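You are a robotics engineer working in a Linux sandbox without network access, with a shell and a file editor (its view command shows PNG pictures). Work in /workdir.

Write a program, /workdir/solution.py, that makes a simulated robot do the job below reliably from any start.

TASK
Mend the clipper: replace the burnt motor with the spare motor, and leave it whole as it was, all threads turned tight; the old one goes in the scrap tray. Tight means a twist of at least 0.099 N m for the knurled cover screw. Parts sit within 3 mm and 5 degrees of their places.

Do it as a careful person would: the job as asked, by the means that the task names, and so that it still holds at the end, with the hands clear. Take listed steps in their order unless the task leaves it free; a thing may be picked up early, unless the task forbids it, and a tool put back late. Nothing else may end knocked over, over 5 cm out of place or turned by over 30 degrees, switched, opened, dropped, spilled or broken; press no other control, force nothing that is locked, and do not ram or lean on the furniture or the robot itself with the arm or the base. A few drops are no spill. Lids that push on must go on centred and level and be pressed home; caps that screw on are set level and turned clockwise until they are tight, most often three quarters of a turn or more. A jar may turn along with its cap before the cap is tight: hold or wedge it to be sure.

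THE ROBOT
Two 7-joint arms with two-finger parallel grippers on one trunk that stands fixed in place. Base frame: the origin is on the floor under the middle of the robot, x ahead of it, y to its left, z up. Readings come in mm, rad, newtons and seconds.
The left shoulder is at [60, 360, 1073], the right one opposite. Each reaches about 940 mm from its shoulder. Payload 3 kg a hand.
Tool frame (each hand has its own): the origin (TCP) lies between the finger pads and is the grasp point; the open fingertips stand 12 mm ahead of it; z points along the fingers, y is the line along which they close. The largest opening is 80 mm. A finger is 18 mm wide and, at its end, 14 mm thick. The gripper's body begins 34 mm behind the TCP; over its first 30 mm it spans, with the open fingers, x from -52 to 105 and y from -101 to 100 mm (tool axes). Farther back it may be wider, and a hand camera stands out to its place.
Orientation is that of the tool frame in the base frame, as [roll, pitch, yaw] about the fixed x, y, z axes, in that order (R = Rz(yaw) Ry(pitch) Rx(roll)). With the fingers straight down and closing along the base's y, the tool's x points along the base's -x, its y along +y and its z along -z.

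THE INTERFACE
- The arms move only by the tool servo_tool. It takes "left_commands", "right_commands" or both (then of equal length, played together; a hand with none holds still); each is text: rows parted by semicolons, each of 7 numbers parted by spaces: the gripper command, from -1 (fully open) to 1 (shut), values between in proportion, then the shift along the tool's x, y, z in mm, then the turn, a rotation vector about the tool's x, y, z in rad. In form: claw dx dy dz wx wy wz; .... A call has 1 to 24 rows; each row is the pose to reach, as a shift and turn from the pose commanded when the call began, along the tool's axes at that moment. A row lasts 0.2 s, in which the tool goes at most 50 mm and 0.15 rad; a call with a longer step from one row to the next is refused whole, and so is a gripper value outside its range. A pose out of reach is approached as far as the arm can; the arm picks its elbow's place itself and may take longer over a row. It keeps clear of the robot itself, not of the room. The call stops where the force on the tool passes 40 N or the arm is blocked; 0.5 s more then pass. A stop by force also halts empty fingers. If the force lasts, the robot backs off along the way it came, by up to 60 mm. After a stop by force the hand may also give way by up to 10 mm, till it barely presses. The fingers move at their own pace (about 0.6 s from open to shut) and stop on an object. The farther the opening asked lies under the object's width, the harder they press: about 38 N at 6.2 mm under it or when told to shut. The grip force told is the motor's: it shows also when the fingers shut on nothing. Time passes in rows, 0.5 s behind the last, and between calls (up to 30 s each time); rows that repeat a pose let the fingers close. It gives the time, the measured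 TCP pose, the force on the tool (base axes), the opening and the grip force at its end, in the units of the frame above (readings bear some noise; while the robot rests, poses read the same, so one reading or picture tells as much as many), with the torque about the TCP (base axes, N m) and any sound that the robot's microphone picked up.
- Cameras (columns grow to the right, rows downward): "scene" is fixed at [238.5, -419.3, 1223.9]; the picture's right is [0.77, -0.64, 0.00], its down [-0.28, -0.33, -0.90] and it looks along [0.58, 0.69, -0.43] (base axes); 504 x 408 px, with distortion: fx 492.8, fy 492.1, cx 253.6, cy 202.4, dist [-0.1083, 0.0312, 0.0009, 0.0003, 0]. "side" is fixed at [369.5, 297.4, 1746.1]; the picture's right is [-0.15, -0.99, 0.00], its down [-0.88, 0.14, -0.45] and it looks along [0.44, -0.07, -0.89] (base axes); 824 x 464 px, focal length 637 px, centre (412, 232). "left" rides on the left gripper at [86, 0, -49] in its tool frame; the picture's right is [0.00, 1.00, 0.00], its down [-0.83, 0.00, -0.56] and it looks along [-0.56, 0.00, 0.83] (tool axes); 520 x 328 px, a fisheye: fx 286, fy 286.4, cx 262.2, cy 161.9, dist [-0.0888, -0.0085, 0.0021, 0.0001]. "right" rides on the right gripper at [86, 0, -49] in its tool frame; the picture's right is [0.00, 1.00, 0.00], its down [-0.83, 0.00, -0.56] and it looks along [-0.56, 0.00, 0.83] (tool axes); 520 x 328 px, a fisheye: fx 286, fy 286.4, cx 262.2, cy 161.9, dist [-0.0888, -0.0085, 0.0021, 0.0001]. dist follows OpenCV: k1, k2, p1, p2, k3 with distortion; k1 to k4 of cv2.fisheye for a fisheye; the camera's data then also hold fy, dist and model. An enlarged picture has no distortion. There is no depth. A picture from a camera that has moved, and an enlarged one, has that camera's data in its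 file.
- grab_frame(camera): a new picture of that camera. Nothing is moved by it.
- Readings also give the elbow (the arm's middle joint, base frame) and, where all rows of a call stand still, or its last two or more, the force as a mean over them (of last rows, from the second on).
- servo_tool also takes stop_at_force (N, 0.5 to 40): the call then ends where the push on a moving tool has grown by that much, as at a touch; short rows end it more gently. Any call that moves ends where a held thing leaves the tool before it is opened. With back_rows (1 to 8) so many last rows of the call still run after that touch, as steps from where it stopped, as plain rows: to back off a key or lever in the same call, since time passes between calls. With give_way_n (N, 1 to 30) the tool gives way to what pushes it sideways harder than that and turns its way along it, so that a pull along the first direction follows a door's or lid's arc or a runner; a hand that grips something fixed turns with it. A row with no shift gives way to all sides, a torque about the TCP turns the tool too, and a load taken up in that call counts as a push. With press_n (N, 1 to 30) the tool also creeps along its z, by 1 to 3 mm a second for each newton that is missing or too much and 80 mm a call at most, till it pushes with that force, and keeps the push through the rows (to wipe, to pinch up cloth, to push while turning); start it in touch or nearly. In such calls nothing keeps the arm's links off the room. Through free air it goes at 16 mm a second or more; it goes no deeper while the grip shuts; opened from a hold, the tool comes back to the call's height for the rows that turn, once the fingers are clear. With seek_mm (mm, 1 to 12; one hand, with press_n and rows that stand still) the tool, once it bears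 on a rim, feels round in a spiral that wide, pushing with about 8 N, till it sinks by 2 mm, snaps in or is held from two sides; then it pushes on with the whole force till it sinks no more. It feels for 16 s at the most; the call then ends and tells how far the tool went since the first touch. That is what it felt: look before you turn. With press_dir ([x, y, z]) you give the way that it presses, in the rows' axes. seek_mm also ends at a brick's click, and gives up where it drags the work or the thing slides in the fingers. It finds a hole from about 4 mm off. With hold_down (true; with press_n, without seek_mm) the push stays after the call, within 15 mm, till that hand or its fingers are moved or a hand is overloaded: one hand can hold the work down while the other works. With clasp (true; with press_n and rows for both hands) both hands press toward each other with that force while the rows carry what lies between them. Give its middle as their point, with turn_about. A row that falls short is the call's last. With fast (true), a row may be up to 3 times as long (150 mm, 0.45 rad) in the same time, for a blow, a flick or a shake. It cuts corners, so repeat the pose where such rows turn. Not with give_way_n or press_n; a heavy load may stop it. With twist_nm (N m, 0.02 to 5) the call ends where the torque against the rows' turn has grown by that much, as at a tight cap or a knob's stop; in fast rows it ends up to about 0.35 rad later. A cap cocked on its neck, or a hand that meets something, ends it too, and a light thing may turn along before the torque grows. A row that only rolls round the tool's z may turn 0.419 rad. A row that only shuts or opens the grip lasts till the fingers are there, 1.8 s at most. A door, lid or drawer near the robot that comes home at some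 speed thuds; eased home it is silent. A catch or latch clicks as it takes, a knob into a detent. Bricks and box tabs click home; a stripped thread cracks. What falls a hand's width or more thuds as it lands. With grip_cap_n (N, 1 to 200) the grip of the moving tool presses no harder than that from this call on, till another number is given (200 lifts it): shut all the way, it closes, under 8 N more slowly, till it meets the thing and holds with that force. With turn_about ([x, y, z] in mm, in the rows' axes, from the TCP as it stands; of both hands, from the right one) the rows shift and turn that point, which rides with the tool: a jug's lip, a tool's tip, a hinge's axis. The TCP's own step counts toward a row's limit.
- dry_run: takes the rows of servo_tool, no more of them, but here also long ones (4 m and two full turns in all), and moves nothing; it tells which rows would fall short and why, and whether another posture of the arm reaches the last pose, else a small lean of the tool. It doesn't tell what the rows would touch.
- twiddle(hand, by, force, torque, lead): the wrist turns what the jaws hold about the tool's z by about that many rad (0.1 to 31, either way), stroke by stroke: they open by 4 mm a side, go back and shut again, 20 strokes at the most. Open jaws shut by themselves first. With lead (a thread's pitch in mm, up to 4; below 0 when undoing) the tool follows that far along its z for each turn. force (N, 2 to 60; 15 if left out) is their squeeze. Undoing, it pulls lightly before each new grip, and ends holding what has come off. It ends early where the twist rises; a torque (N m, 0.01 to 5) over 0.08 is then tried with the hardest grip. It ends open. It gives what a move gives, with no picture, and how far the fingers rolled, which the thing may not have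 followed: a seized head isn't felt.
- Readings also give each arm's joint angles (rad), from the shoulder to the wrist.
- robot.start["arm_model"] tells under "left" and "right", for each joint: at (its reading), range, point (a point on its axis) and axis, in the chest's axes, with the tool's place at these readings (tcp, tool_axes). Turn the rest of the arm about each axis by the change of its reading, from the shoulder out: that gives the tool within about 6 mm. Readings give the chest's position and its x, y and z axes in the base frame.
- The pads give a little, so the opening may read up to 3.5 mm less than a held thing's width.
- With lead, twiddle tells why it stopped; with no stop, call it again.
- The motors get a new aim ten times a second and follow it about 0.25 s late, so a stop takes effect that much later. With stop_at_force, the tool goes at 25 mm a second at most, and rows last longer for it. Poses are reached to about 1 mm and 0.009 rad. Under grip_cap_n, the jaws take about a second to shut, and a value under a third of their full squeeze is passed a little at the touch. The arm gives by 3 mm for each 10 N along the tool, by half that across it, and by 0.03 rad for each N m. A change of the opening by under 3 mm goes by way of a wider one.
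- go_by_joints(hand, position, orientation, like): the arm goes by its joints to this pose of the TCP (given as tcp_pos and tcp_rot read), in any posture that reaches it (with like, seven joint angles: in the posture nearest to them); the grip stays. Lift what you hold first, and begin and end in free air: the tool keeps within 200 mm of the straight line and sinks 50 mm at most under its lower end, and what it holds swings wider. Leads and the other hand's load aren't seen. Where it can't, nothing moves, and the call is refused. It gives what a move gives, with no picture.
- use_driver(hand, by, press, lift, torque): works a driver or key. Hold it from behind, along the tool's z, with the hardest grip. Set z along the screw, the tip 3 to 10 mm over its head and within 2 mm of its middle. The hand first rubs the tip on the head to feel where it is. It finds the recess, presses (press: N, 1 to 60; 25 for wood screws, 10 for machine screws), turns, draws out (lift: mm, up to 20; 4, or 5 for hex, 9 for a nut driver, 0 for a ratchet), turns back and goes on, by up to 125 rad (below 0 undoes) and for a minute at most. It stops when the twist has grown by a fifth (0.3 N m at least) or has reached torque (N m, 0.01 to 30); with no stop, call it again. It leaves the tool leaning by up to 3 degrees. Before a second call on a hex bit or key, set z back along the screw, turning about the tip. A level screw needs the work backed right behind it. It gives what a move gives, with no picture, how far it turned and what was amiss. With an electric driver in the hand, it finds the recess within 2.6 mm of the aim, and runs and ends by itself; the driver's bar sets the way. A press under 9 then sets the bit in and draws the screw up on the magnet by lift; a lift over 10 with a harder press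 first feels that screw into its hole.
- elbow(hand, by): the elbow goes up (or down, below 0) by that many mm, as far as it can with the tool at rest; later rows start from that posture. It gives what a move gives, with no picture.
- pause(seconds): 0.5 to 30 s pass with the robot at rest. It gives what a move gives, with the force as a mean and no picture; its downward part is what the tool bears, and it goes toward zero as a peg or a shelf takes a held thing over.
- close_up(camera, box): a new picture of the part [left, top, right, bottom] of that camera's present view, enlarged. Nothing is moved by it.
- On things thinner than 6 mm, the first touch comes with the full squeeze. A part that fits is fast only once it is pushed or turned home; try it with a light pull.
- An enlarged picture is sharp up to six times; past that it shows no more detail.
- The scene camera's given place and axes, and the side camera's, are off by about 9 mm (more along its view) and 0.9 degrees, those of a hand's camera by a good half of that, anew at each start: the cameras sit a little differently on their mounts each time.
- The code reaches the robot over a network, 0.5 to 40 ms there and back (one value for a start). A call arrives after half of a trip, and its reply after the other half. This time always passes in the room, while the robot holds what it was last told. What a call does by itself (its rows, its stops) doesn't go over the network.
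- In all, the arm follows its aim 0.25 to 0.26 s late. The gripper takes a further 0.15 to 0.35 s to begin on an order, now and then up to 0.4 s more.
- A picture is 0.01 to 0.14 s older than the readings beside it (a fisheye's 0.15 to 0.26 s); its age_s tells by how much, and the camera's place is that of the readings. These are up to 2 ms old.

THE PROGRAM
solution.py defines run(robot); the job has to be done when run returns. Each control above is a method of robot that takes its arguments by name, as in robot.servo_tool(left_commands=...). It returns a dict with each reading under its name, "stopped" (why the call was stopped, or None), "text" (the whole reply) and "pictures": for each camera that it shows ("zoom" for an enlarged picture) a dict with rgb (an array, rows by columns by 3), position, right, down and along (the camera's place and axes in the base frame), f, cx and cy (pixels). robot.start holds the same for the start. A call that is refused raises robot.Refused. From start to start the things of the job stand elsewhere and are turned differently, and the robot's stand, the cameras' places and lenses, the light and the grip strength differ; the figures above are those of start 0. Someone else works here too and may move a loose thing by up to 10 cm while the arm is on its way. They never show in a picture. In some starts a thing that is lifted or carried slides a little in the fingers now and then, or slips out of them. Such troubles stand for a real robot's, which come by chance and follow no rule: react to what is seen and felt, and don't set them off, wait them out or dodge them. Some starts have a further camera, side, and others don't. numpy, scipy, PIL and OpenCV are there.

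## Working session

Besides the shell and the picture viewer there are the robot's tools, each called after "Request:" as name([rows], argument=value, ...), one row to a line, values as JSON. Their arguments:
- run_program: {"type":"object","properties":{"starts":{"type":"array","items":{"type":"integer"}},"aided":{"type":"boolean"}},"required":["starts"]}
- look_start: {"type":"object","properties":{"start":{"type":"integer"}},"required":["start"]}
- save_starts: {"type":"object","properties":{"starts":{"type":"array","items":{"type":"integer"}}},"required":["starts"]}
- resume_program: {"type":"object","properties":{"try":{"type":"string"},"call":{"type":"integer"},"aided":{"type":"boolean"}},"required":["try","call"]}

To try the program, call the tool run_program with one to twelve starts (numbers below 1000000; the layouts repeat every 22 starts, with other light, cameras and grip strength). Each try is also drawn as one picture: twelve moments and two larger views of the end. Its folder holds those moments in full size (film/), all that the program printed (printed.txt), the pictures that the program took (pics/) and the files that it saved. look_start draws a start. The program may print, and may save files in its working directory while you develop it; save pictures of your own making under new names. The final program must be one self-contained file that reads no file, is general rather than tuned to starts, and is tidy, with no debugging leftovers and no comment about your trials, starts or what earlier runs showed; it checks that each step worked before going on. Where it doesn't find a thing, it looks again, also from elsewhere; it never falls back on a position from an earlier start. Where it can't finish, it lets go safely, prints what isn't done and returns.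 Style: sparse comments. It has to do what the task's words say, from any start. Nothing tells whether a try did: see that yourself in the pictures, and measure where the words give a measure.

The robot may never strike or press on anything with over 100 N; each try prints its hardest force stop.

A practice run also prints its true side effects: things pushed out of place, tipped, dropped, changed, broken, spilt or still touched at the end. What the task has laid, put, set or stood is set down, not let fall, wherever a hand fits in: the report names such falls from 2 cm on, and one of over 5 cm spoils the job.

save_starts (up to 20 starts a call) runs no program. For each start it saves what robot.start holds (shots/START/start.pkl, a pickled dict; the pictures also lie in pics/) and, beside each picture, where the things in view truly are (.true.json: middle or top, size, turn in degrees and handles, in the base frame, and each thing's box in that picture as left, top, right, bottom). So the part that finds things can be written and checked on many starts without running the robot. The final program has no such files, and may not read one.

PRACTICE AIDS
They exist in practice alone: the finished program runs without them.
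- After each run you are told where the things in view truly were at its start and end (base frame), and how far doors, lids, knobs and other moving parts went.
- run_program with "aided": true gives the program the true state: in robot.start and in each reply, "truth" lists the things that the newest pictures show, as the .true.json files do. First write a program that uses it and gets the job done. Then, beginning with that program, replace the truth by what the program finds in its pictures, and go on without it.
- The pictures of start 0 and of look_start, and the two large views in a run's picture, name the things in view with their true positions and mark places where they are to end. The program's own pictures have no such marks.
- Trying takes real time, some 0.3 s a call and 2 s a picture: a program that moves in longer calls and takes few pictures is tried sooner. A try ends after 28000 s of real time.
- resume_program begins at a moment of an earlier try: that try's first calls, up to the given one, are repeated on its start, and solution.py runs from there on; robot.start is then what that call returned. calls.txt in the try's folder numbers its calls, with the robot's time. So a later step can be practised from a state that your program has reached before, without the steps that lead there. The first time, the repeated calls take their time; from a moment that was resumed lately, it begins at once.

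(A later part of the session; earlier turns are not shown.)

```bash
cd /workdir && sed -n 1,420p src/6_job.py
```

```text
# The job

PARKED = {'left': tool((450, 420, 1060), 0), 'right': tool((450, -420, 1060), 0)}
OVERVIEWS = [tool((x, y, 1080), yaw * DEG)
             for x, y, yaw in ((520, 250, 0), (520, -80, 0), (480, 80, 35), (480, 80, -35))]
HOVER, FINGERTIP = 55, 12.3
TIGHT = 0.14  # the 0.099 N m asked for, and room for the reading's noise
LIFTED_CLIPPER = 1.2  # a load above this means that the whole clipper hangs on the part
AWKWARD = 40  # a plan's cost at which a stop on the mat is worth a thought
PATIENCE = 7200  # seconds
MOTOR_GAP = 2  # the fingers meet the clipper's rim with the motor this far above its seat
OFFSETS = [(0, 0), (1.2, 0), (-1.2, 0), (0, 1.2), (0, -1.2), (2.4, 0), (-2.4, 0), (0, 0)]


def from_the_top(part, grip):
    yaws = np.arange(0, 360, 180 if part.turn else 15) + 90 * grip.axis[0]
    rolls = np.unique(grip.roll * np.array([-1, -0.5, -0.2, 0, 0.2, 0.5, 1]))
    lifts = np.unique(np.linspace(0, grip.lift, 3))
    for yaw, pitch, roll, lift in grid(yaws, range(-40, 60, 10), rolls, lifts):
        lean = nudged(np.eye(4), [0, 0, 0, 50 * roll * DEG, 0, 0], part.middle)
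        cost = abs(pitch) / 2 + abs(roll) + lift * (2 + abs(roll) / 2)
        yield cost, lean @ tool(grip.point + Z * lift, yaw * DEG, pitch * DEG)


def from_any_side(part, grip):
    face = grid(*[np.linspace(-h, h, 7) if h else [0] for h in grip.face])
    rolls = np.unique(np.linspace(-grip.roll, grip.roll, 5))
    for y, angle, roll in itertools.product((grip.axis, -grip.axis), range(0, 360, 10), rolls):
        z = rot(y * angle * DEG) @ (X if y[2] else Z)
        R = rot(X * roll * DEG) @ np.array([np.cross(y, z), y, z]).T
        for back, aside in grid(range(0, 19, 3), (-5, 0, 5)):
            cover = (abs(face @ R + (aside, 0, back)) < (8.5, 20, 11)).all(1).mean()
            if cover > 0.2:
                yield (60 - 35 * cover + abs(roll) / 4 + abs(aside) + back / 2,
                       frame(grip.point - R @ (aside, 0, back), R))


def from_below(part):
    return [(cost, grasp, grip) for cost, grasp, grip in grasps(part) if grasp[2, 2] > 0.85]


@functools.cache
def askew(part):
    """Like grasps, for fingers that come down at an angle to the part."""
    return sorted(((cost + abs(skew), grasp, replace(grip, skew=skew, play=10 + 0.6 * abs(skew)))
                   for cost, grasp, grip in grasps(part) if grip.width < 50 and grip.play > 5
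                   for skew in (-20, -10, 10, 20)), key=rank)


@functools.cache
def grasps(part):
    """(cost, the tool's pose in the part's frame, grip), the plainest first."""
    found = [(grip.cost + cost, grasp, grip) for grip in part.grips
             for cost, grasp in (from_any_side if grip.face else from_the_top)(part, grip)
             if distance(moved(grasp, HAND_POINTS), part.boxes) > 5
             and (part is not CLAMP or distance(moved(grasp, finger_points(grip.width + 3)), part.boxes) > 1)]
    narrow = [(cost + 30, grasp, replace(grip, play=5)) for cost, grasp, grip in found]
    return sorted(found + narrow, key=rank)


class Job:
    def __init__(self, robot):
        self.robot, self.bench = robot, Bench()
        self.left, self.right = self.arms = Arm(robot, 'left'), Arm(robot, 'right')
        self.spoilt = []  # tool poses at which something went wrong
        self.knocks = self.doubts = 0

    # Getting about

    def margin(self, arm, poses, floor=0):
        """The hand's least distance from all things and from a level floor mm over the mat."""
        if self.bench.z is None:
            return np.inf
        pts = arm.points()
        pts = np.array([moved(T, pts) for T in poses])
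        return min(self.bench.clearance(pts).min(), pts[..., 2].min() - self.bench.z - floor)

    def park(self, arm):
        if gap(arm.pose, PARKED[arm.side])[0] > 20:
            self.cross(arm, PARKED[arm.side])
        if arm.wound_up:
            arm.unwind(PARKED[arm.side])

    def travel(self, arm, goal):
        if arm.reply['time_s'] > PATIENCE:
            raise Stuck('there were too many setbacks')
        for other in self.arms:
            if other is not arm or arm.wound_up:
                self.park(other)
        self.cross(arm, goal)

    def cross(self, arm, goal):
        """Goes up, over and down, as low and as straight as keeps the hand and its load clear of everything."""
        start = arm.aim = arm.pose
        back = max(15 - self.bench.to_wall(arm.line(start, goal, 12), arm.points()), 0)
        for height in np.arange(min(start[2, 3], goal[2, 3]), 1150, 5):
            A, B = (shifted(T, Z * max(height - T[2, 3], 0)) for T in (start, goal))
            way = [A, A, shifted(A, -X * back), shifted(B, -X * back), B, B] if back else [A, A, B, B]
            if self.margin(arm, arm.path(way, 12), 20) > 14:
                break
        why = arm.follow([*way, goal], 22 if arm.part else 45)
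        self.check_hold(arm)
        if why:
            self.spoilt += [goal] * 3
            self.knocks += 1
            raise (Stuck if self.knocks > 3 else Setback)(f'the {arm.side} arm was stopped on its way: {why}')

    def failures(self, T):
        return sum(off < 25 and turn < 0.25 for off, turn in (gap(T, S) for S in self.spoilt))

    def look(self, arm, p, half, distance, yaw=0, pitch=0):
        """A picture of p from about the given side, leaning as much as reach demands."""
        axis = np.cross(p - SHOULDER[arm.side], Z)
        for lean, more in grid(range(0, 56, 7), (0, 40, 80)):
            T = frame(p, rot(axis / norm(axis) * lean * DEG)) @ aimed_at(0 * Z, yaw * DEG, pitch * DEG, distance + more)
            if (arm.reaches(T) and arm.spare_reach(T) > 10 and not self.failures(T)
                    and min(self.margin(arm, [T]), self.bench.to_wall([T], arm.points())) > 18):
                self.travel(arm, T)
                return arm.photo(p, half) if half else arm.photo()

    def look_round(self, p, half, distance):
        """Yields pictures of p from one side after another."""
        sides = (0, 0), (-90, 15), (-150, 0), (70, 10)
        return filter(None, (self.look(self.left, p, half, distance, *side) for side in sides))

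    # Finding things

    def overview(self, T):
        self.travel(self.left, T)
        return self.left.photo()

    def survey(self):
        bench, views, best = self.bench, [], (0.0, None)
        for T in OVERVIEWS:
            views.append(self.overview(T))
            if len(views) == 1:
                learn_mat_hue(views[0])
            best = max(best, spot_clipper(views[-1]), key=rank)
            if len(views) > 1 and best[0] > LIKELY:
                break
        if best[0] < FAINT:
            raise Stuck('the clipper was not found')
        self.place_clipper(best[1], views)
        close = []
        for side in ((250, 0, 0), (140, 60, 0), (170, 0, -20), (140, -90, 22), (210, -90, -10), (160, -160, 0)):
            self.place_clipper(self.learn_camera(self.left, side, close, (30, 30, 30, 30))[1], views)
        level = shifted(bench.poses[BODY], Z * (self.feel_mat() - bench.z))
        score, body = calibrate(close, level, (30, 30, 0.05, 30))
        if score < 0.4:
            raise Stuck('the left camera does not show the clipper well enough')
        self.place_clipper(body, views)
        for part in (STAND, SPARE, TRAY):
            self.hunt(part, views)
        close = []
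        for side in ((300, 60, -12), (260, 0, -12), (280, 110, -5), (170, 50, 0)):
            score, _ = self.learn_camera(self.right, side, close, (0.1, 0.1, 0.1, 0.1))
        if score < 0.4:
            raise Stuck('the right camera does not show the clipper well enough')

    def place_clipper(self, T, views):
        self.bench.z = T[2, 3]
        self.bench.poses.update({BODY: T, **{part: T @ frame(SEATS[part]) for part in (COVER, SCREW)}})
        self.bench.chart(views)

    def learn_camera(self, arm, side, views, play):
        """Adds a picture of the closed clipper to the views and calibrates the hand's camera on them."""
        body = self.bench.poses[BODY]
        view = self.look(arm, moved(body, (-2, 0, 52)), 55, *side)
        if view:
            views.append(view)
            if not arm.mat_hue.any():
                learn_mat_hue(arm.photo())
        return calibrate(views, body, play) if views else (0.0, body)

    def feel_mat(self):
        """The mat's height by the touch of the fingertips."""
        bench, arm = self.bench, self.left
        far = norm(PLAN - bench.poses[BODY][:3, 3] * (1, 1, 0) - (-90, 150, 0), axis=2)
        spot = PLAN.reshape(-1, 3)[np.argmax(np.minimum(bench.room(None), 60) - far / 10)] + Z * (bench.z + FINGERTIP)
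        arm.opening = 26
        self.travel(arm, tool(spot + Z * HOVER, heading(bench.poses[BODY])))
        T = tool(spot + Z * 9, heading(bench.poses[BODY]))
        arm.lower(T, 4, 4) or arm.settle(T, 0.5)
        touched = arm.lower(shifted(T, -Z * 18), 3, 1)
        height = arm.pose[2, 3] - FINGERTIP
        arm.rise(HOVER)
        if not touched or abs(height - bench.z) > 6:
            raise Setback('the mat is not felt where it was seen')
        return height

    def examine(self, part, p):
        """Looks closely for a part near p, and once more round a doubtful find. Returns (score, pose)."""
        bench, best = self.bench, (0.0, None)
        for _ in range(2):
            sides = self.look_round(p, part.size / 2 + 25, 130 + part.size)
            views = list(itertools.islice(sides, 2))
            score, T = bench.identify(views, part, p) if views else best
            if views and part.grips and score < SURE:
                spots = bench.coloured_spots(views, part, p, 30)
                score, T = bench.identify(views + list(sides), part, spots[0], [T]) if spots else best
            best = max(best, (score, T), key=rank)
            if not FAINT < score < SURE or norm(moved(T, part.middle) - p) < 12:
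                break
            p = moved(T, part.middle)
        return best

    def hunt(self, part, views=()):
        """Finds a part whose place is not known: on the mat, in the tray, on the clipper or in its stand."""
        bench, tried, finds = self.bench, [], [(FAINT if self.doubts < 2 else LIKELY, None)]
        last = bench.poses.pop(part, None)

        def near(p):
            tried.append(p)
            if sum(norm(p - q) < 20 for q in tried) < 3:
                finds.append(self.examine(part, p))
            return finds[-1][0] > LIKELY

        def on_bench(view, least=0.015):
            return view and any(map(near, bench.candidates(view, part, least)[:2]))

        def where_it_was():
            p = moved(last, part.middle)
            return (bench.clearance(moved(last, part.skin)) < 3 and near(p)
                    or on_bench(self.look(self.left, np.r_[p[:2], bench.z], None, 260), 0.025))

        def at_work():
            if any(near(moved(T, part.middle)) for T in bench.homes(part)):
                return True
            body = bench.poses[BODY]
            p, reach = moved(body, (0, 0, 32)), abs(body[:3, :3]) @ (125, 60, 25)
            wide = list(itertools.islice(self.look_round(p, 115, 220), 3))
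            return wide and any(map(near, bench.coloured_spots(wide, part, p, reach)))

        if not (any(map(on_bench, views)) or last is not None and (where_it_was() or part.grips and at_work())):
            any(on_bench(self.overview(T)) for T in OVERVIEWS)
        score, T = max(finds, key=rank)
        if T is None:
            raise Stuck(f'the {part.name} was not found')
        self.doubts += score < LIKELY
        if last is not None and part.turn == np.pi:
            T = min(T, T @ frame(R=rot(Z * np.pi)), key=lambda T: gap(T, last)[1])
        bench.poses[part] = T

    def confirm(self, part):
        """Sees whether a part still lies where it did, and finds it again if not."""
        was = self.bench.poses[part]
        view = self.look(self.left, moved(was, part.middle), part.size / 2 + 30, 130 + part.size)
        if not (view and self.bench.recheck([view], part) and gap(was, self.bench.poses[part])[0] < 8):
            self.hunt(part)

    def inspect(self):
        """Looks at the open clipper from its side and from its end."""
        for sides in (((0, 5), (-90, 10)), ((40, 0), (-60, -10))):
            p = moved(self.bench.poses[BODY], (-15, 0, 25))
            views = [view for side in sides if (view := self.look(self.left, p, 90, 175, *side))]
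            if views and self.bench.refit_clipper(views):
                return views
        raise Stuck('the open clipper is not seen where it was')

    # Places: lists of (cost, pose), the best first

    def seat(self, part):
        T = self.bench.poses[BODY] @ frame(SEATS[part])
        return self.alike(part, shifted(T, Z * {SCREW: THREAD, SPARE: MOTOR_GAP}.get(part, 0)))

    def stand(self, part):
        return self.alike(part, shifted(self.bench.poses[STAND], Z * 6))

    @staticmethod
    def alike(part, T):
        return [(0, T @ frame(R=rot(Z * yaw * DEG))) for yaw in range(0, 360, 360 if part.turn else 15)]

    def tray(self, part):
        found, tray = [], self.bench.poses[TRAY]
        for extra, R in ((0, np.eye(3)), (25, self.where(part)[:3, :3])):
            for x, y, yaw in grid((-14, 0, 14), (-10, 0, 10), range(0, 360, 15)):
                T = part.resting(rot(Z * yaw * DEG) @ R, x, y, 4)
                if (abs(moved(T, part.pts)[:, :2]) < (44, 34)).all():
                    found.append((extra + np.hypot(x, y) / 2, tray @ T))
        return sorted(found, key=rank)

    def on_mat(self, part, near, arm, ways):
        """Free places round the point near, from which that arm can take the part again."""
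        bench, found = self.bench, []
        room = bench.room(part)
        spots = PLAN[::6, ::6][room[::6, ::6] > 30]
        beyond = {side: np.maximum(norm((spots - p)[:, :2], axis=1) - 760, 0) for side, p in SHOULDER.items()}
        far = norm((spots - near)[:, :2], axis=1) / 15 + beyond[arm.side]
        if self.holder not in (None, arm):
            far += 3 * beyond[self.holder.side]
        for (extra, R), turn in itertools.product(ways, range(-150, 181, 30)):
            T = part.resting(rot(Z * (heading(bench.poses[BODY]) + turn * DEG)) @ R, 0, 0, bench.z)
            free = room[cells(spots[:, None] + moved(T, part.skin))].min(1)
            cost = far + np.maximum(42 - free, 0) / 2 + np.where(free > 22, 0, np.inf)
            # A part that lies on its side is easiest to right with its top toward the robot.
            cost += extra + (20 * T[0, 2] if extra else abs(turn) / 15)
            found += [(cost[i], shifted(T, spots[i])) for i in np.argsort(cost)[:3 if extra else 20]]
        return sorted((f for f in found if f[0] < np.inf), key=rank)

    def mat(self, part):
        return self.on_mat(part, self.bench.poses[BODY][:3, 3] + (-90, 210, 0), self.left, [(0, np.eye(3))])

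    def between(self, part):
        """Places where a part can wait for another grasp or the other hand, as nearly upright as may be."""
        poses, R = self.bench.poses, self.where(part)[:3, :3]
        taker = self.right if part is BURNT and poses[TRAY][1, 3] < 0 else self.left
        length = np.eye(3)[np.argmax((part.hi - part.lo)[:2])]
        axes = [np.cross(R[2], Z) / np.sin(tilt(R))] if abs(R[2, 2]) < 0.9 else [length, -length]
        least = np.pi / 2 * (part is SCREW)
        leans = np.arange(least, max(tilt(R) - 0.2, least + 0.1), 0.2)
        ways = [(100 * lean, rot(axis * lean)) for lean in leans for axis in axes] + [(400, R)]
        return self.on_mat(part, poses[BODY][:3, 3] * (1, 0, 0) - (100, 0, 0), taker, ways)

    # Planning

    @property
    def holder(self):
        return next((arm for arm in self.arms if arm.part), None)

    def where(self, part):
        return self.holder.pose @ inv(self.holder.grasp) if self.holder else self.bench.poses[part]

    def effort(self, arm, part, T, grip, overlap=0):
        """How awkward the tool pose T is for taking or leaving the part. overlap is how far the hand may reach
        into the rough outlines of other things."""
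        if T[2, 2] > -0.45 or moved(T, finger_points(grip.width))[:, 2].min() < self.bench.z + 1.8:
            return np.inf
        way = T, shifted(T, Z * 40), T @ frame(-Z * HOVER)
        if not all(map(arm.reaches, way)):
            return np.inf
        fingers = self.bench.clearance(moved(T, finger_points(grip.width + grip.play)), [part])
        hand = min(self.bench.clearance(np.vstack([moved(S, HAND_POINTS) for S in way[::2]]), [part]),
                   self.bench.to_wall(way, HAND_POINTS))
        if min(fingers, hand) < -overlap:
            return np.inf
        return (3 * max(10 - hand, 0) - 20 * min(fingers, hand, 0) + max(15 - arm.spare_reach(T), 0)
                + 2 * abs(arm.split(T)[2]) + 20 * (1 + T[2, 2]) + 15 * self.failures(T))

    def onset(self, part, grasp, grip):
        """The tool's pose for taking the part where it lies."""
        T = self.bench.poses[part]
        return (nudged(T, [0, 0, 0, 0, 0, 50 * grip.skew * DEG], grip.point) if grip.skew else T) @ grasp

    def plan(self, part, goals, arms, choice=grasps, overlap=0):
        """The cheapest (arm, grasp, grip, goal) that takes the part to one of the goals, and its cost."""
        best, least, holder = None, np.inf, self.holder
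        ups = np.array([goal[2] for _, goal in goals]).reshape(-1, 4)
        for arm in arms:
            options = [(0, arm.grasp, arm.grip)] if arm is holder else [] if holder else choice(part)
            for cost, grasp, grip in options:
                cost += 10 * (arm is self.right)
                if cost < least and not holder:
                    cost += self.effort(arm, part, self.onset(part, grasp, grip), grip, overlap)
                if cost >= least:
                    continue
                hand = moved(grasp, np.vstack([HAND_POINTS, finger_points(grip.width)]))
                above_mat = (ups[:, :3] @ hand.T).min(1) + ups[:, 3] > self.bench.z + 1.8
                for i in np.flatnonzero(above_mat & (ups @ grasp[:, 2] < -0.45)):
                    extra, goal = goals[i]
                    if cost + extra >= least:
                        break
                    total = cost + extra + self.effort(arm, part, goal @ grasp, grip)
                    if total < least:
                        best, least = (arm, grasp, grip, goal), total
        return best, least

    def next_carry(self, part, place, detour):
        """The place to go to next, and the plan for it. detour is what a stop on the mat is reckoned to cost."""
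        free = [self.left] if not self.holder and self.bench.fitted(part) else self.arms
        plan, cost = self.plan(part, place(part), free if place == self.tray else [self.left])
        if cost > 2 * detour:
            other, first = self.plan(part, self.between(part), free)
            if first + detour < cost:
                return self.between, other
        if not plan and not self.holder and not self.bench.fitted(part):
            place, (plan, _) = self.between, self.plan(part, self.between(part), free, askew)
        if not plan and not self.holder:
            if self.shove(part):
                self.hunt(part)
                raise Setback('it had to be pushed clear')
            place, (plan, _) = self.between, self.plan(part, self.between(part), free, overlap=6)
        if not plan:
            raise Stuck(f'no way to carry the {part.name} was found')
        return place, plan

    def shoves(self, arm, part):
        """Yields (merit, first tool pose, last tool pose) of straight pushes with the shut fingers."""
        bench, T = self.bench, self.bench.poses[part]
        skin, middle, room = moved(T, part.skin), moved(T, part.middle), bench.room(part)
        hand = np.vstack([HAND_POINTS, finger_points(0)])

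        def ease(pts):
            far = min(norm((pts.mean(0) - shoulder)[:2]) for shoulder in SHOULDER.values())
            return min(room[cells(pts)].min(), 45) - max(far - 810, 0)

        least = min(bench.clearance(skin + Z * 2, [part]), 1) - 1
        heights = np.arange(3, min(np.ptp(skin[:, 2]) - 2, 13), 4.5)
        pushes = grid(range(0, 360, 15), range(0, 360, 90), range(-36, 37, 18), heights, (0, -7, 7))
        for way, turn, pitch, height, aside in pushes:
            yaw = heading(bench.poses[BODY]) + way * DEG
            d, first = rot(Z * yaw) @ X, tool(0 * Z, yaw + turn * DEG, pitch * DEG)
            tips = moved(first, finger_points(0))
            reach = (tips[tips[:, 2] < tips[:, 2].min() + np.ptp(skin[:, 2])] @ d).max()
            first[:3, 3] = middle + d * (((skin - middle) @ d).min() - reach - 4) + np.cross(Z, d) * aside
            first[2, 3] = skin[:, 2].min() + height - tips[:, 2].min()
            for length in range(0, 200, 10):
                last, there = shifted(first, d * length), skin + d * max(length - 4, 0)
                if not (arm.reaches(last) and arm.reaches(shifted(last, Z * 40)) and bench.to_wall([last], hand) > 0
                        and bench.clearance(moved(last, hand), [part]) > 1
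                        and bench.clearance(there + Z * 2, [part]) > least):
                    break
                gain = ease(there) - ease(skin)
                if gain > 5:
                    cost = length / 10 + abs(pitch) / 5 + height / 3 + abs(aside) + 25 * self.failures(first)
                    yield gain - cost, first, last

    def shove(self, part):
        """Pushes a part that cannot be taken where it lies toward the open mat, if there is a way."""
        for arm in self.arms:
            _, first, last = max(self.shoves(arm, part), key=rank, default=(0, None, None))
```

```bash
cd /workdir && sed -n 421,830p src/6_job.py
```

```text
            if first is not None:
                self.spoilt.append(first)
                arm.opening = 0
                self.travel(arm, shifted(first, Z * 30))
                arm.settle(shifted(first, Z * 30))
                if not arm.lower(first, 3, 2):
                    self.bench.poses[part] = shifted(self.bench.poses[part], (last - first)[:3, 3])
                    arm.lower(last, 4, 4)
                arm.rise(40)
                arm.opening = 60
                return True

    def turn_cover(self):
        """Lifts the cover, which lies on its back, if the left hand can take it there, and passes it on."""
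        plan, _ = self.plan(COVER, [(0, self.where(COVER))], [self.left], from_below)
        if plan:
            self.pick(self.left, COVER, *plan[1:3])
            self.pass_cover()

    def pass_cover(self):
        """The left hand holds the cover out sideways, and the right one takes it from the other side."""
        left, right = self.arms
        middle = tool((self.bench.poses[BODY][0, 3] - 70, 0, self.bench.z + 170), 0)
        aside = {left: shifted(middle, Y * 200), right: shifted(middle, -Y * 200)}
        self.travel(left, middle)
        self.cross(left, middle @ frame(R=rot(X * np.pi / 2)))
        cover, R = self.where(COVER), left.pose[:3, :3]
        T = frame(moved(cover, (np.copysign(42, cover[:3, 0] @ R[:, 2]), 0, 17)), R @ rot(X * np.pi))
        right.opening = 70
        self.cross(right, aside[right])
        self.cross(right, T @ frame(-Z * 80))
        right.settle(T @ frame(-Z * 80), 1.5)
        if not right.lower(T, 4, 4) and gap(right.pose, T)[0] < 4:
            right.jaws(0)
        if abs(right.width - left.width) < 4:
            right.part, right.grasp, right.grip, left.part = COVER, inv(cover) @ right.pose, COVER.grips[0], None
        empty = right if left.part else left
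        empty.jaws(70)
        empty.go(empty.aim @ frame(-Z * 80))
        self.cross(empty, aside[empty])
        self.park(empty)
        self.cross(self.holder, middle)

    def may_stay(self, part, place):
        """Whether a part on its way to a place has come to lie there, or somewhere that does as well."""
        bench = self.bench
        if place == self.tray:
            return bench.in_tray(moved(bench.poses[part], part.middle))
        return not bench.fitted(part) if place == self.stand else bench.threaded(part)

    def bring(self, part, place):
        """Takes a part to a place, by way of the mat if one grasp will not do, and tries afresh after setbacks."""
        bench, detour = self.bench, AWKWARD / 2
        self.spoilt = []
        for _ in range(25):
            try:
                if not self.holder:
                    if part not in bench.poses:
                        self.hunt(part)
                    if self.may_stay(part, place):
                        return
                    if bench.threaded(part):
                        self.unscrew()
                    elif part is COVER and tilt(bench.poses[part]) > 135 * DEG:
                        self.turn_cover()
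                way, (arm, grasp, grip, goal) = self.next_carry(part, place, detour)
                if not arm.part:
                    self.pick(arm, part, grasp, grip)
                self.put(arm, goal, way)
                if way == place:
                    return
                if part is COVER:
                    self.hunt(part)  # its two ends look alike from below
                detour += AWKWARD
            except Misfit as setback:
                print(f'{part.name}: {setback}')
                detour = -1000
            except Setback as setback:
                print(f'{part.name}: {setback}')
            if detour < 0 and not self.holder:
                detour = 2 * AWKWARD
                if place == self.seat:
                    self.inspect()
        raise Stuck(f'the {part.name} could not be put in its place')

    # Taking and leaving

    def check_hold(self, arm):
        if arm.part and arm.width < arm.grip.width - 7:
            part, arm.part = arm.part, None
            self.bench.poses[part] = arm.pose @ inv(arm.grasp)
            arm.jaws(60)
            self.hunt(part)
            raise Setback('it slipped from the fingers')

    def check_grasp(self, arm):
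        """Sees how far the part has slid down in the fingers, and tells whether it is seen."""
        part = arm.part
        view = arm.photo(moved(self.where(part), part.middle), part.size / 2 + 18)
        view.hidden_by.pop()
        self.check_hold(arm)
        T = self.where(part)
        score, seen = match([view], part.solids, [shifted(T, -Z * 4)], 9, 1, (), (Z,), ())
        if score > 0.4 and gap(seen, T)[0] > 1.6:
            arm.grasp = inv(seen) @ arm.pose
        return score > 0.4

    def back_off(self, arm, part, T, why):
        """Gives up a grasp at the tool pose T and looks at the part afresh."""
        self.spoilt.append(T)
        arm.go(arm.aim @ frame(-Z * HOVER))
        self.hunt(part)
        raise Setback(why)

    def take_hold(self, arm, part, grip):
        """Shuts the fingers on the part; its pose in the hand follows from the readings."""
        arm.jaws(0)
        if not grip.width - 5.5 < arm.width < grip.width + 2.5:
            arm.jaws(grip.width + grip.play)
            self.back_off(arm, part, arm.pose, 'the fingers did not close on it as they should')
        arm.part, arm.grasp, arm.grip = part, inv(self.bench.poses.pop(part)) @ arm.pose, grip

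    def pick(self, arm, part, held, grip):
        bench, fitted = self.bench, self.bench.fitted(part)
        was = bench.poses[part]
        grasp = inv(was) @ self.onset(part, held, grip)
        arm.opening = max(grip.width + grip.play, 36)
        self.travel(arm, was @ grasp @ frame(-Z * HOVER))
        if not bench.recheck([arm.photo(moved(was, part.middle), part.size / 2 + 25)], part, 5 if fitted else 24):
            self.spoilt.append(was @ grasp)
            self.hunt(part)
            raise Setback('it was not where it had been')
        if gap(was, bench.poses[part])[0] > 8 or (part.turn and gap(was, bench.poses[part])[1] > 0.15):
            raise Setback('it has moved')
        T = bench.poses[part] @ grasp if part.turn else shifted(was @ grasp, (bench.poses[part] - was)[:3, 3])
        arm.opening, above = grip.width + grip.play, T @ frame(-Z * 24)
        arm.go(above)
        arm.settle(above, min(grip.play / 12, 1))
        if gap(arm.pose, above)[0] > 3:
            self.back_off(arm, part, T, 'the hand does not get to it')
        if not (arm.lower(T @ frame(-Z * 5), 4, 4) or arm.lower(T, 4, 1.3)):
            arm.settle(T, 0.8)
        elif gap(arm.pose, T)[0] > 3:
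            self.back_off(arm, part, T, 'the fingers met something on their way down')
        self.take_hold(arm, part, grip)
        centred = (inv(grasp) @ arm.grasp)[:3, 3] * (1, 0, 1) if part.turn else (inv(T) @ arm.pose)[2, 3] * Z
        arm.grasp = held @ frame(centred)
        if fitted:
            self.draw_out(arm)
        arm.rise(20, 7)
        self.check_hold(arm)

    def draw_out(self, arm):
        """Lifts a part off its seat. If it snaps in, a slight twist braces the clipper in its jig."""
        start = arm.aim
        for way in (0, 1, -1, 1, -1)[arm.part is CLAMP:]:
            for _ in range(6 * abs(way)):
                arm.go(frame(arm.aim[:3, 3], rot(Z * way * 0.015) @ arm.aim[:3, :3]))
                if abs(arm.read('moment')[2]) > 0.5:
                    break
            arm.rise(8, 0.7 if way else 2)
            arm.go(shifted(start, Z * 9))
            if arm.load() < LIFTED_CLIPPER:
                return
            arm.go(start, 2)
        self.let_go(arm)
        raise Setback('it does not come off the clipper')

    def let_go(self, arm):
        self.bench.poses[arm.part], arm.part = self.where(arm.part), None
        arm.jaws(arm.grip.width + arm.grip.play)
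        arm.go(arm.aim @ frame(-Z * HOVER), 15)

    def height(self, arm, goal):
        """How far the held part is above its goal."""
        return (moved(self.where(arm.part), arm.part.middle) - moved(goal, arm.part.middle))[2]

    def insert(self, arm, goal):
        part = arm.part
        seated = 1.8 if part is SCREW else 2.4
        for offset in OFFSETS[:3 if part is SCREW else None]:
            T = goal @ frame((*offset, 0)) @ arm.grasp
            above = shifted(T, Z * (14 if part is COVER else 11))
            arm.go(above, 5)
            arm.settle(above, 0.5)
            arm.lower(shifted(T, -Z * 6))
            self.check_hold(arm)
            if part is SCREW and self.height(arm, goal) > seated:
                arm.seek()
            elif part is not SCREW and self.height(arm, goal) < 3:
                arm.lower(shifted(arm.aim, -Z * 5), 6, 1)
            self.check_hold(arm)
            if self.height(arm, goal) > seated:
                self.check_grasp(arm)
            if self.height(arm, goal) < seated:
                return
            arm.rise(above[2, 3] - arm.aim[2, 3], 4)
        arm.rise(20)
        raise (Setback if part is SCREW else Misfit)('it does not go down into its place')

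    def set_down(self, arm, goal):
        arm.lower(shifted(goal, Z * 10) @ arm.grasp, 4, 4) or arm.lower(shifted(goal, -Z * 8) @ arm.grasp)
        self.check_hold(arm)
        allowed = 5 if self.height(arm, goal) < 5 or self.check_grasp(arm) else 11
        if self.height(arm, goal) > allowed:
            self.spoilt += [goal @ arm.grasp] * 3
            arm.rise(35)
            for other, T in list(self.bench.poses.items()):
                if not self.bench.fitted(other) and gap(T, goal)[0] < 130 + (other.size + arm.part.size) / 2:
                    self.confirm(other)
            raise Setback('something is in its way')

    def put(self, arm, goal, place):
        bench, part, snug = self.bench, arm.part, place in (self.seat, self.stand)
        self.travel(arm, shifted(goal, Z * 30) @ arm.grasp)
        if gap(arm.pose, shifted(goal, Z * 30) @ arm.grasp)[0] > 8:
            self.spoilt.append(goal @ arm.grasp)
            raise Misfit('the hand does not get to its place')
        if place == self.tray:
            was = bench.poses[TRAY]
            if not bench.recheck([arm.photo(was[:3, 3], 85)], TRAY):
                self.hunt(TRAY)
                raise Setback('the tray was not where it had been')
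            if gap(was, bench.poses[TRAY])[0] > 4 or gap(was, bench.poses[TRAY])[1] > 0.1:
                raise Setback('the tray has moved')
        if snug:
            self.check_grasp(arm)
            self.insert(arm, goal)
        else:
            self.set_down(arm, goal)
        self.let_go(arm)
        bench.poses[part] = goal = shifted(goal, -Z * MOTOR_GAP * (snug and part is SPARE))
        view = arm.photo(moved(goal, part.middle), part.size / 2 + 25)
        seen = tilt(goal) < 0.01 and bench.recheck([view], part, 6 if snug else 16)
        if not seen or place == self.seat and not bench.seated(part):
            self.hunt(part)
            raise Setback('it is not seen upright in its place')

    # The screw

    def over_screw(self):
        """Sets the open fingers round the screw's head. Returns the grip point and the free range of yaw."""
        bench, arm = self.bench, self.left
        p = moved(bench.poses[SCREW], SCREW.grips[0].point)
        yaws = np.arange(-150, 111, 5) * DEG
        room = np.array([bench.clearance(moved(T, HAND_POINTS), [SCREW]) if arm.reaches(T) else -99
                         for T in (tool(p, yaw) for yaw in yaws)])
        _, i, n = max((min(room[i:i + n + 1].min(), 15) + n / 2 - abs(yaws[i + n // 2]), i, n)
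                      for n in range(12, 29, 2) for i in range(len(yaws) - n))
        if room[i:i + n + 1].min() < 0:
            raise Stuck('the hand has no room to turn the screw')
        arm.opening = 32
        self.travel(arm, tool(p + Z * HOVER, yaws[i + n // 2]))
        if not bench.recheck([arm.photo(p - Z * 10, 30)], SCREW, 6):
            self.hunt(SCREW)
            raise Setback('the screw was not where it had been')
        p = moved(bench.poses[SCREW], SCREW.grips[0].point)
        T = tool(p, yaws[i + n // 2])
        arm.go(shifted(T, Z * 15))
        arm.settle(shifted(T, Z * 15), 0.8)
        if arm.lower(T, 4, 4) and gap(arm.pose, T)[0] > 3:
            self.back_off(arm, SCREW, T, 'the fingers met something on their way down to the screw')
        return p, yaws[i], yaws[i + n]

    def leave_screw(self):
        self.left.jaws(32)
        self.left.rise(HOVER)

    def stroke(self, p, start, end, opening, **options):
        """Rolls the open hand to start, grips and turns toward end along the thread. Returns the angle turned."""
        arm = self.left

        def roll(opening, a, b, rise, **options):
            first, n = arm.aim, int(abs(b - a) / 0.38) + 1
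            rows = [shifted(first, Z * rise * k / n) @ frame(R=rot(-Z * (b - a) * k / n)) for k in range(n + 1)]
            return arm.play([(opening, T) for T in rows], **options)

        roll(26, arm.split(arm.aim)[1], start, 0)
        if gap(arm.pose, tool(p, start))[0] > 0.9:
            arm.settle(tool(p, start), 0.7)
        why = roll(opening, start, end, (end - start) / (2 * np.pi) * PITCH, **options)
        if not 11 < arm.width < 18:
            self.leave_screw()
            raise Setback("the screw's head is not between the fingers")
        return arm.split(arm.pose)[1] - start, why

    def unscrew(self):
        arm = self.left
        p, low, high = self.over_screw()
        depth = np.clip((self.seat(SCREW)[0][1] - self.bench.poses[SCREW])[2, 3], 0, THREAD)
        turns, enough = 0.0, depth / PITCH + 0.4
        while turns < 12:
            angle, _ = self.stroke(p + Z * min(turns * PITCH, depth), low, high, 0)
            turns += max(angle, 0.3) / (2 * np.pi)
            if turns > enough:
                start = arm.aim
                arm.rise(4, 2)
                if arm.load() < LIFTED_CLIPPER:
                    self.bench.poses[SCREW] = frame(arm.pose[:3, 3] - SCREW.grips[0].point)
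                    self.take_hold(arm, SCREW, SCREW.grips[0])
                    arm.rise(20, 7)
                    return
                arm.go(start, 2)
                enough = turns + 0.7
        self.leave_screw()
        raise Stuck('the screw does not come out')

    def tighten(self):
        """Sets the screw in and turns it down, until it has borne the full twist twice in a row."""
        self.bring(SCREW, self.seat)
        arm = self.left
        p, low, high = self.over_screw()
        turns, proofs = 0.0, 0
        while turns < 10 and proofs < 2:
            here = p - Z * min(turns * PITCH, THREAD)
            if not proofs:
                angle, why = self.stroke(here, high, low, 11, twist_nm=0.06)
                turns += max(-angle, 0.3) / (2 * np.pi)
            if proofs or why and turns > 4:
                arm.jaws(26)
                arm.go(tool(here, high))
                arm.settle(tool(here, high), 0.6)
                arm.reply = self.robot.twiddle(hand=arm.side, by=1.0, force=30, torque=TIGHT, lead=PITCH)
                arm.aim, arm.opening = arm.pose, 26
                proofs = proofs + 1 if 'torque' in (arm.reply['stopped'] or '') else 0
        self.leave_screw()
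        if proofs < 2:
            raise Stuck('the screw does not come tight')

    # The steps

    def take_off_cover(self):
        self.bring(COVER, self.mat)
        for part in (BURNT, YOKE, CLAMP):
            self.bench.poses[part] = self.bench.poses[BODY] @ frame(SEATS[part])

    def sits(self, part, views):
        """Whether a part is seen in its seat. One that should be there and is not gets looked for."""
        bench = self.bench
        if bench.fitted(part) and not (bench.seated(part) and bench.recheck(views, part, 2) and bench.seated(part)):
            self.hunt(part)
        return bench.seated(part)

    def fit_inside(self):
        """Fits the spare motor, the yoke and the clamp in turn, until all three are seen in their seats."""
        for _ in range(8):
            for part in set(INNER) - set(self.bench.poses):
                self.hunt(part)
            views = self.inspect()
            todo = list(itertools.dropwhile(lambda part: self.sits(part, views), INNER))
            if not todo:
                return
            for later in filter(self.bench.fitted, todo[:0:-1]):
                self.bring(later, self.mat)
            self.bring(todo[0], self.seat)
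        raise Stuck('the parts do not stay in their seats')

    def check_scrap(self):
        self.confirm(TRAY)
        self.confirm(BURNT)
        self.bring(BURNT, self.tray)

    def steps(self):
        def carry(part, place):
            return functools.partial(self.bring, part, place)

        return [('find the parts', self.survey),
                ('undo the screw and put it in its stand', carry(SCREW, self.stand)),
                ('take off the cover', self.take_off_cover),
                ('look into the clipper', self.inspect),
                ('take out the clamp', carry(CLAMP, self.mat)),
                ('take out the yoke', carry(YOKE, self.mat)),
                ('put the burnt motor in the scrap tray', carry(BURNT, self.tray)),
                ('fit the spare motor, the yoke and the clamp', self.fit_inside),
                ('put on the cover', carry(COVER, self.seat)),
                ('set the screw in and tighten it', self.tighten),
                ('see that the burnt motor is in the scrap tray', self.check_scrap)]

    def clear_hands(self):
        """Sets down what is still held and parks both hands."""
        if self.holder:
            self.holder.lower(shifted(self.holder.pose, -Z * 300), 3, 4)
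            self.let_go(self.holder)
        for arm in self.arms:
            self.park(arm)


def run(robot):
    job = Job(robot)
    steps, setbacks = job.steps(), 0
    while steps:
        try:
            steps[0][1]()
            steps, setbacks = steps[1:], 0
        except Exception as trouble:
            print(f'{steps[0][0]}: {trouble}')
            setbacks += 1
            if not isinstance(trouble, (Setback, robot.Refused)) or setbacks > 2:
                break
    try:
        job.clear_hands()
    except Exception as trouble:
        print(f'park the hands: {trouble}')
    print('Not done: ' + '; '.join(name for name, _ in steps) if steps else 'The clipper is mended.')
```

```bash
cd /workdir && cat lab.py py lg src/x_log.py src/x_back.py && ls runs | tail -30 && df -h . | tail -1
```

```text
import pickle, glob, sys, time
sys.path.insert(0,'/workdir')
for f in sorted(glob.glob(__import__('os').environ.get('SRC', '/workdir/src') + '/[0-9]_*.py')): exec(compile(open(f).read(), f, 'exec'))
from dev import *
def load(path):
    shots, truth = pickle.load(open(path + '/shots.pkl', 'rb'))
    mounts = {'l': np.zeros(6), 'r': np.zeros(6)}; V = {}; hues = mounts['hues'] = {'l': np.zeros(2), 'r': np.zeros(2)}
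    for tag, pic, T, w, off in shots:
        v = View(pic, mounts['r' if tag[0] == 'r' else 'l'], hues['r' if tag[0] == 'r' else 'l'], [(finger_solids(w), T)]); v.tool = T; v.off = off
        V.setdefault(tag, []).append(v)
    return V, truth, mounts
import os
PARTS = {p.name: p for p in (SCREW, COVER, CLAMP, YOKE, BURNT, SPARE, STAND, TRAY, BODY)}
TRUE_NAME = {SCREW: 'knurled cover screw', COVER: 'clipper cover', CLAMP: 'motor clamp', YOKE: 'drive yoke', BURNT: 'burnt motor', SPARE: 'spare motor', STAND: 'screw stand', TRAY: 'scrap tray', BODY: 'hair clipper body'}
def unpickle(f):
    out = []
    with open(f, 'rb') as h:
        while True:
            try: out.append(pickle.load(h))
            except EOFError: return out
class Run:
    def __init__(s, run, start):
        s.dir = f'/workdir/runs/{run:03d}_start{start}'
        s.views = {v['call']: v for v in unpickle(s.dir + '/views.pkl')}
        fs = sorted((f for f in glob.glob(s.dir + '/pics/*.png') if not os.path.basename(f).startswith('000')), key=lambda f: int(os.path.basename(f).split('_')[0]))
        fs = [f for f in fs if "scene" not in f]; s.files = dict(zip(s.views, fs[-len(s.views):]))
        s.matches = unpickle(s.dir + '/matches.pkl')
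    def view(s, call):
        v = s.views[call]; f = s.files[call]
        pic = dict(v['pic'], rgb=cv2.imread(f)[:, :, ::-1].copy())
        w = View(pic, v['mount'].copy(), v['hue'], [(finger_solids(v['width']), v['pose'])]); w.tool = v['pose']; w.info = v
        return w
def recal(R):
    cs = [c for c in R.views if c < 27 and R.files[c].endswith('zoom.png') and R.views[c]['side'] == 'left'][:6]
    mount = R.views[[c for c in R.views if c > cs[-1]][0]]['mount'].copy(); old = mount.copy()
    V = [R.view(c) for c in cs]
    for v in V: v.mount = mount
    s, body = calibrate(V, pickle.load(open(R.dir + '/bench.pkl', 'rb'))[1]['clipper'], True)
    print('recal', round(s, 2), old, '->', mount, body[:3, 3])
    return mount, body
#!/bin/sh
cd /workdir; rm -f v/a.png; PYTHONPATH=/workdir:$PYTHONPATH exec python3 "$@"
#!/bin/sh
# lg run start from to : compact log
sed -e 's/stopped in row [0-9]* (\(left\|right\) hand): the force on the tool changed.*asked[^|]*/touch /; s/stopped in row [0-9]* (\(left\|right\) hand): //; s/  */ /g; s/\[ /[/g; s/ \]/]/g; s/ ([0-9.]*s)//' /workdir/runs/$1_start$2/log.txt | awk -v a=${3:-0} -v b=${4:-99999} '{n=substr($1,2)+0} n>=a && n<=b' | cut -c1-${5:-190}


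# ---- development logging ----
import pickle, time, sys, os, traceback
np.set_printoptions(precision=2, suppress=True, linewidth=170)
LOG = dict(call=0, t=0.0, truth={}, n=0, job=None)
PARTS = (SCREW, COVER, CLAMP, YOKE, BURNT, SPARE, STAND, TRAY, BODY)
TRUE_NAME = {SCREW: 'knurled cover screw', COVER: 'clipper cover', CLAMP: 'motor clamp', YOKE: 'drive yoke', BURNT: 'burnt motor', SPARE: 'spare motor', STAND: 'screw stand', TRAY: 'scrap tray', BODY: 'hair clipper body'}
import builtins
def say(*a):
    with open('log.txt', 'a') as f: builtins.print(f"[{LOG['call']:4d} {LOG['t']:4.0f}]", *a, file=f)
def print(*a):
    say('PRINT', *a); builtins.print(f"[{LOG['call']}]", *[str(x)[:200] for x in a], flush=True)
class Proxy:
    def __init__(s, robot):
        s._r, s.start, s.Refused = robot, robot.start, robot.Refused
    def __getattr__(s, name):
        def call(**kw):
            r = getattr(s._r, name)(**kw)
            LOG['call'] += 1; LOG['t'] = r.get('time_s', LOG['t'])
            if r.get('pictures'): LOG['truth'] = {t['name']: t for t in r.get('truth', [])}
            side = 'right' if 'right_commands' in kw or kw.get('hand') == 'right' else 'left'
            if r.get('stopped') or r.get('heard'):
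                say('   !', side, np.array(r[side + '_tcp_pos']), 'w', r[side + '_gripper_width'], (r.get('stopped') or '')[:110], '| heard ' + str(r['heard']) if r.get('heard') else '', r.get('fingers rolled', ''))
            j = r.get(side + '_joint angles')
            if j is not None and abs(j[4]) > 1.3 and name != 'pause' and not r.get('pictures', {}).get('zoom'): say('   j', side, np.array(j), name)
            for line in r.get('text', '').split('\n'):
                if 'short' in line or 'out of reach' in line: say('   ?', line[:200])
            return r
        return call
def true_text(part):
    t = LOG['truth'].get(TRUE_NAME[part])
    return f"true {t.get('centre', t.get('top'))} {t.get('yaw')} tilt {t.get('tilt')}" if t else ''
_match, _calibrate, _photo, _load = match, calibrate, Arm.photo, Arm.load
def match(views, solids, poses, span, step, others=(), *a, **kw):
    t0 = time.process_time(); view = views[-1]
    score, T = _match(views, solids, poses, span, step, others, *a, **kw)
    part = next((p for p in PARTS if p.solids is solids), None)
    if part:
        d = (moved(T, part.middle) - moved(poses[0], part.middle))
        say(f"   see {sys._getframe(1).f_code.co_name} {part.name} {score:.2f} at {moved(T, part.middle + X * (0.6 if part is BODY else 0))} yaw {heading(T) / DEG:.1f} tilt {tilt(T) / DEG:.1f} {true_text(part)} ({time.process_time() - t0:.1f}s) pic {view.call}")
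        name = lambda s: next((p.name for p in PARTS if p.solids is s), None)
        with open('matches.pkl', 'ab') as f:
            pickle.dump(dict(call=view.call, calls=[v.call for v in views], a=a, part=part.name, poses=poses[:20], span=span, step=step, others=[(name(s), P) for s, P in others], kw=kw, score=score, T=T, who=sys._getframe(1).f_code.co_name, truth=LOG['truth'].get(TRUE_NAME[part])), f)
    return score, T
def calibrate(views, T, loose):
    score, T = _calibrate(views, T, loose)
    say(f'   cal {len(views)} {score:.2f} {T[:3, 3]} {heading(T) / DEG:.1f} mount {views[0].mount} {true_text(BODY)}')
    return score, T
def photo(self, p=None, half=None):
    v = _photo(self, p, half); v.call = LOG['call']
    with open('views.pkl', 'ab') as f:
        pickle.dump(dict(call=v.call, side=self.side, pic={k: x for k, x in v.pic.items() if k != 'rgb'}, mount=self.mount.copy(), hue=self.mat_hue.copy(), width=self.width, pose=self.pose, truth=LOG['truth'], held=(self.part.name, self.grasp) if self.part else None), f)
    return v
def load(self):
    w = _load(self); say(f'   load {w:.2f}'); return w
Arm.photo, Arm.load = photo, load
_identify = Bench.identify
def identify(self, views, part, p, any_angle=()):
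    with open('finds.pkl', 'ab') as f:
        pickle.dump(dict(calls=[v.call for v in views], part=part.name, p=p, any_angle=any_angle, z=self.z, poses={q.name: T for q, T in self.poses.items()}, truth=LOG['truth'].get(TRUE_NAME[part])), f)
    return _identify(self, views, part, p, any_angle)
Bench.identify = identify
_spots = Bench.coloured_spots
def coloured_spots(self, views, part, p, reach):
    lo, hi = p - reach, p + reach
    r = _spots(self, views, part, p, reach); say('   spots', *r, true_text(part), [v.call for v in views])
    with open('spots.pkl', 'ab') as f:
        pickle.dump(dict(calls=[v.call for v in views], part=part.name, lo=lo, hi=hi, poses={q.name: T for q, T in LOG['job'].bench.poses.items()}, truth=LOG['truth'].get(TRUE_NAME[part])), f)
    return r
Bench.coloured_spots = coloured_spots
_label = label_up
def label_up(views, T):
    r = _label(views, T); say('   label', 'kept' if r is T else 'FLIPPED', f'tilt {tilt(r) / DEG:.0f}', true_text(SPARE)); return r
_refit = Bench.refit_clipper
def refit(self, views):
    ok = _refit(self, views); T = self.poses[BODY]; say('   refit', ok, T[:3, 3], f'{heading(T) / DEG:.1f}', true_text(BODY), [v.call for v in views]); return ok
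Bench.refit_clipper = refit
def traced(name, text):
    inner = getattr(Job, name)
    def outer(self, *a, **k):
        LOG['job'] = self
        if text: say(name, text(self, *a, **k))
        t0 = time.process_time(); g0 = a[0].grasp if name == 'check_grasp' else None
        r = inner(self, *a, **k)
        if name == 'plan':
            if r[0]:
                q = r[0]; T = q[3] @ q[1]; lean, yaw, _ = q[0].split(T)
                say(f'plan {a[0].name} {r[1]:.0f}: {q[0].side} grasp {q[1][:3, 3]} lean {norm(lean) / DEG:.0f} yaw {yaw / DEG:.0f} goal {q[3][:3, 3]} {heading(q[3]) / DEG:.0f} spare {q[0].spare_reach(T):.0f} hand {self.bench.clearance(moved(T, HAND_POINTS), [a[0]]):.0f} ({time.process_time() - t0:.1f}s)')
            else: say('plan', a[0].name, 'none', f'({time.process_time() - t0:.1f}s)')
        if name == 'over_screw': say('   arc', r[0], round(r[1] / DEG), round(r[2] / DEG))
        if name == 'check_grasp' and a[0].part and a[0].grasp is not g0: say('   slid; grasp now', a[0].grasp[:3, 3], 'w', a[0].width)
        if name == 'feel_mat': say('   mat felt', r, 'seen', self.bench.z, 'at', self.left.pose[:3, 3])
        if name == 'take_hold': say('   holds w', a[0].width, 'grip', a[0].read('gripper_force'), 'at', a[0].pose[:3, 3])
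        if name == 'survey':
            for (box,), C in self.bench.card: say('   card', moved(C, [0, box[0][1], 0]), moved(C, [0, box[1][1], 0]))
            pickle.dump((self.bench.z, {p.name: T for p, T in self.bench.poses.items()}, self.bench.card, self.bench.mat), open('bench.pkl', 'wb'))
        return r
    setattr(Job, name, outer)
for n in ('plan', 'over_screw', 'take_hold', 'survey', 'check_grasp', 'feel_mat'): traced(n, None)
traced('hunt', lambda s, p, *a, **k: p.name); traced('pick', lambda s, a, p, *r: f'{a.side} {p.name}'); traced('put', lambda s, a, g, pl: f'{a.part.name} {pl.__name__} tcp {(g @ a.grasp)[:3, 3]}')
traced('shove', lambda s, p: p.name); traced('unscrew', lambda s: ''); traced('tighten', lambda s: '')
_run = run
def run(robot):
    try: _run(Proxy(robot))
    except Exception: say(traceback.format_exc()); builtins.print('CRASH', traceback.format_exc()[-400:])
    say('end')


# ---- harness: lay the cover on its back, then let the program put it on ----
def lay_on_back(self):
    rng = np.random.default_rng(int(abs(self.left.pose[0, 3]) * 1000) % 9999)
    b = self.bench
    plan, _ = self.plan(COVER, [(0, self.where(COVER))], [self.left])
    self.pick(self.left, COVER, *plan[1:3]); self.pass_cover()
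    say('HARNESS holder', self.holder and self.holder.side)
    back = [(0, rot(X * np.pi))]
    for arm, near in ((self.right, b.poses[BODY][:3, 3] * (1, 0, 0) - (100, 0, 0)), (self.left, b.poses[BODY][:3, 3] + (-60, rng.uniform(100, 300), 0))):
        goals = sorted(((c + rng.uniform(0, 25), shifted(T, Z * 8)) for c, T in self.on_mat(COVER, near, self.left, back)), key=rank)
        plan, _ = self.plan(COVER, goals, [arm], from_below)
        if not arm.part: self.pick(arm, COVER, *plan[1:3])
        self.travel(arm, shifted(plan[3], Z * 30) @ arm.grasp); arm.go(plan[3] @ arm.grasp); self.let_go(arm)
        self.hunt(COVER)
        if rng.random() < 0.25: break
    say('HARNESS done'); b.poses.pop(COVER)
_steps = Job.steps
def steps(self):
    s = _steps(self)
    return s[:4] + [('harness', lambda: lay_on_back(self))] + s[8:9]
Job.steps = steps
_pass = Job.pass_cover
def pass_cover(self):
    say('pass_cover'); _pass(self); say('   passed to', self.holder.side, 'w', self.holder.width, 'grasp', self.holder.grasp[:3, 3])
Job.pass_cover = pass_cover
_jaws = Arm.jaws
def jaws(self, opening):
    _jaws(self, opening)
    if sys._getframe(1).f_code.co_name == 'pass_cover':
        r = self.reply; say('   jaws', self.side, opening, *[f"{s} {np.array(r[s + '_tcp_pos'])} w {r[s + '_gripper_width']} F {np.array(r[s + '_ft_force'])} j {np.array(r[s + '_joint angles'])}" for s in ('left', 'right')])
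        if opening == 0: self.robot.grab_frame(camera='scene')
Arm.jaws = jaws
_park = Job.park
def park(self, arm):
    far = gap(arm.pose, PARKED[arm.side])[0] > 20 or arm.wound_up; _park(self, arm)
    if far: say('   parked', arm.side, np.array(arm.read('joint angles')))
Job.park = park
046_start188
046_start189
046_start190
046_start191
046_start193
046_start204
046_start213
046_start215
047_start198
047_start199
047_start20
047_start200
047_start201
047_start202
047_start203
047_start205
047_start206
047_start21
047_start42
047_start43
049_start17
049_start20
049_start206
049_start4
050_start12
050_start17
050_start20
050_start206
050_start4
050_start8
/dev/vda        252G  4.9G   77G   7% /
```

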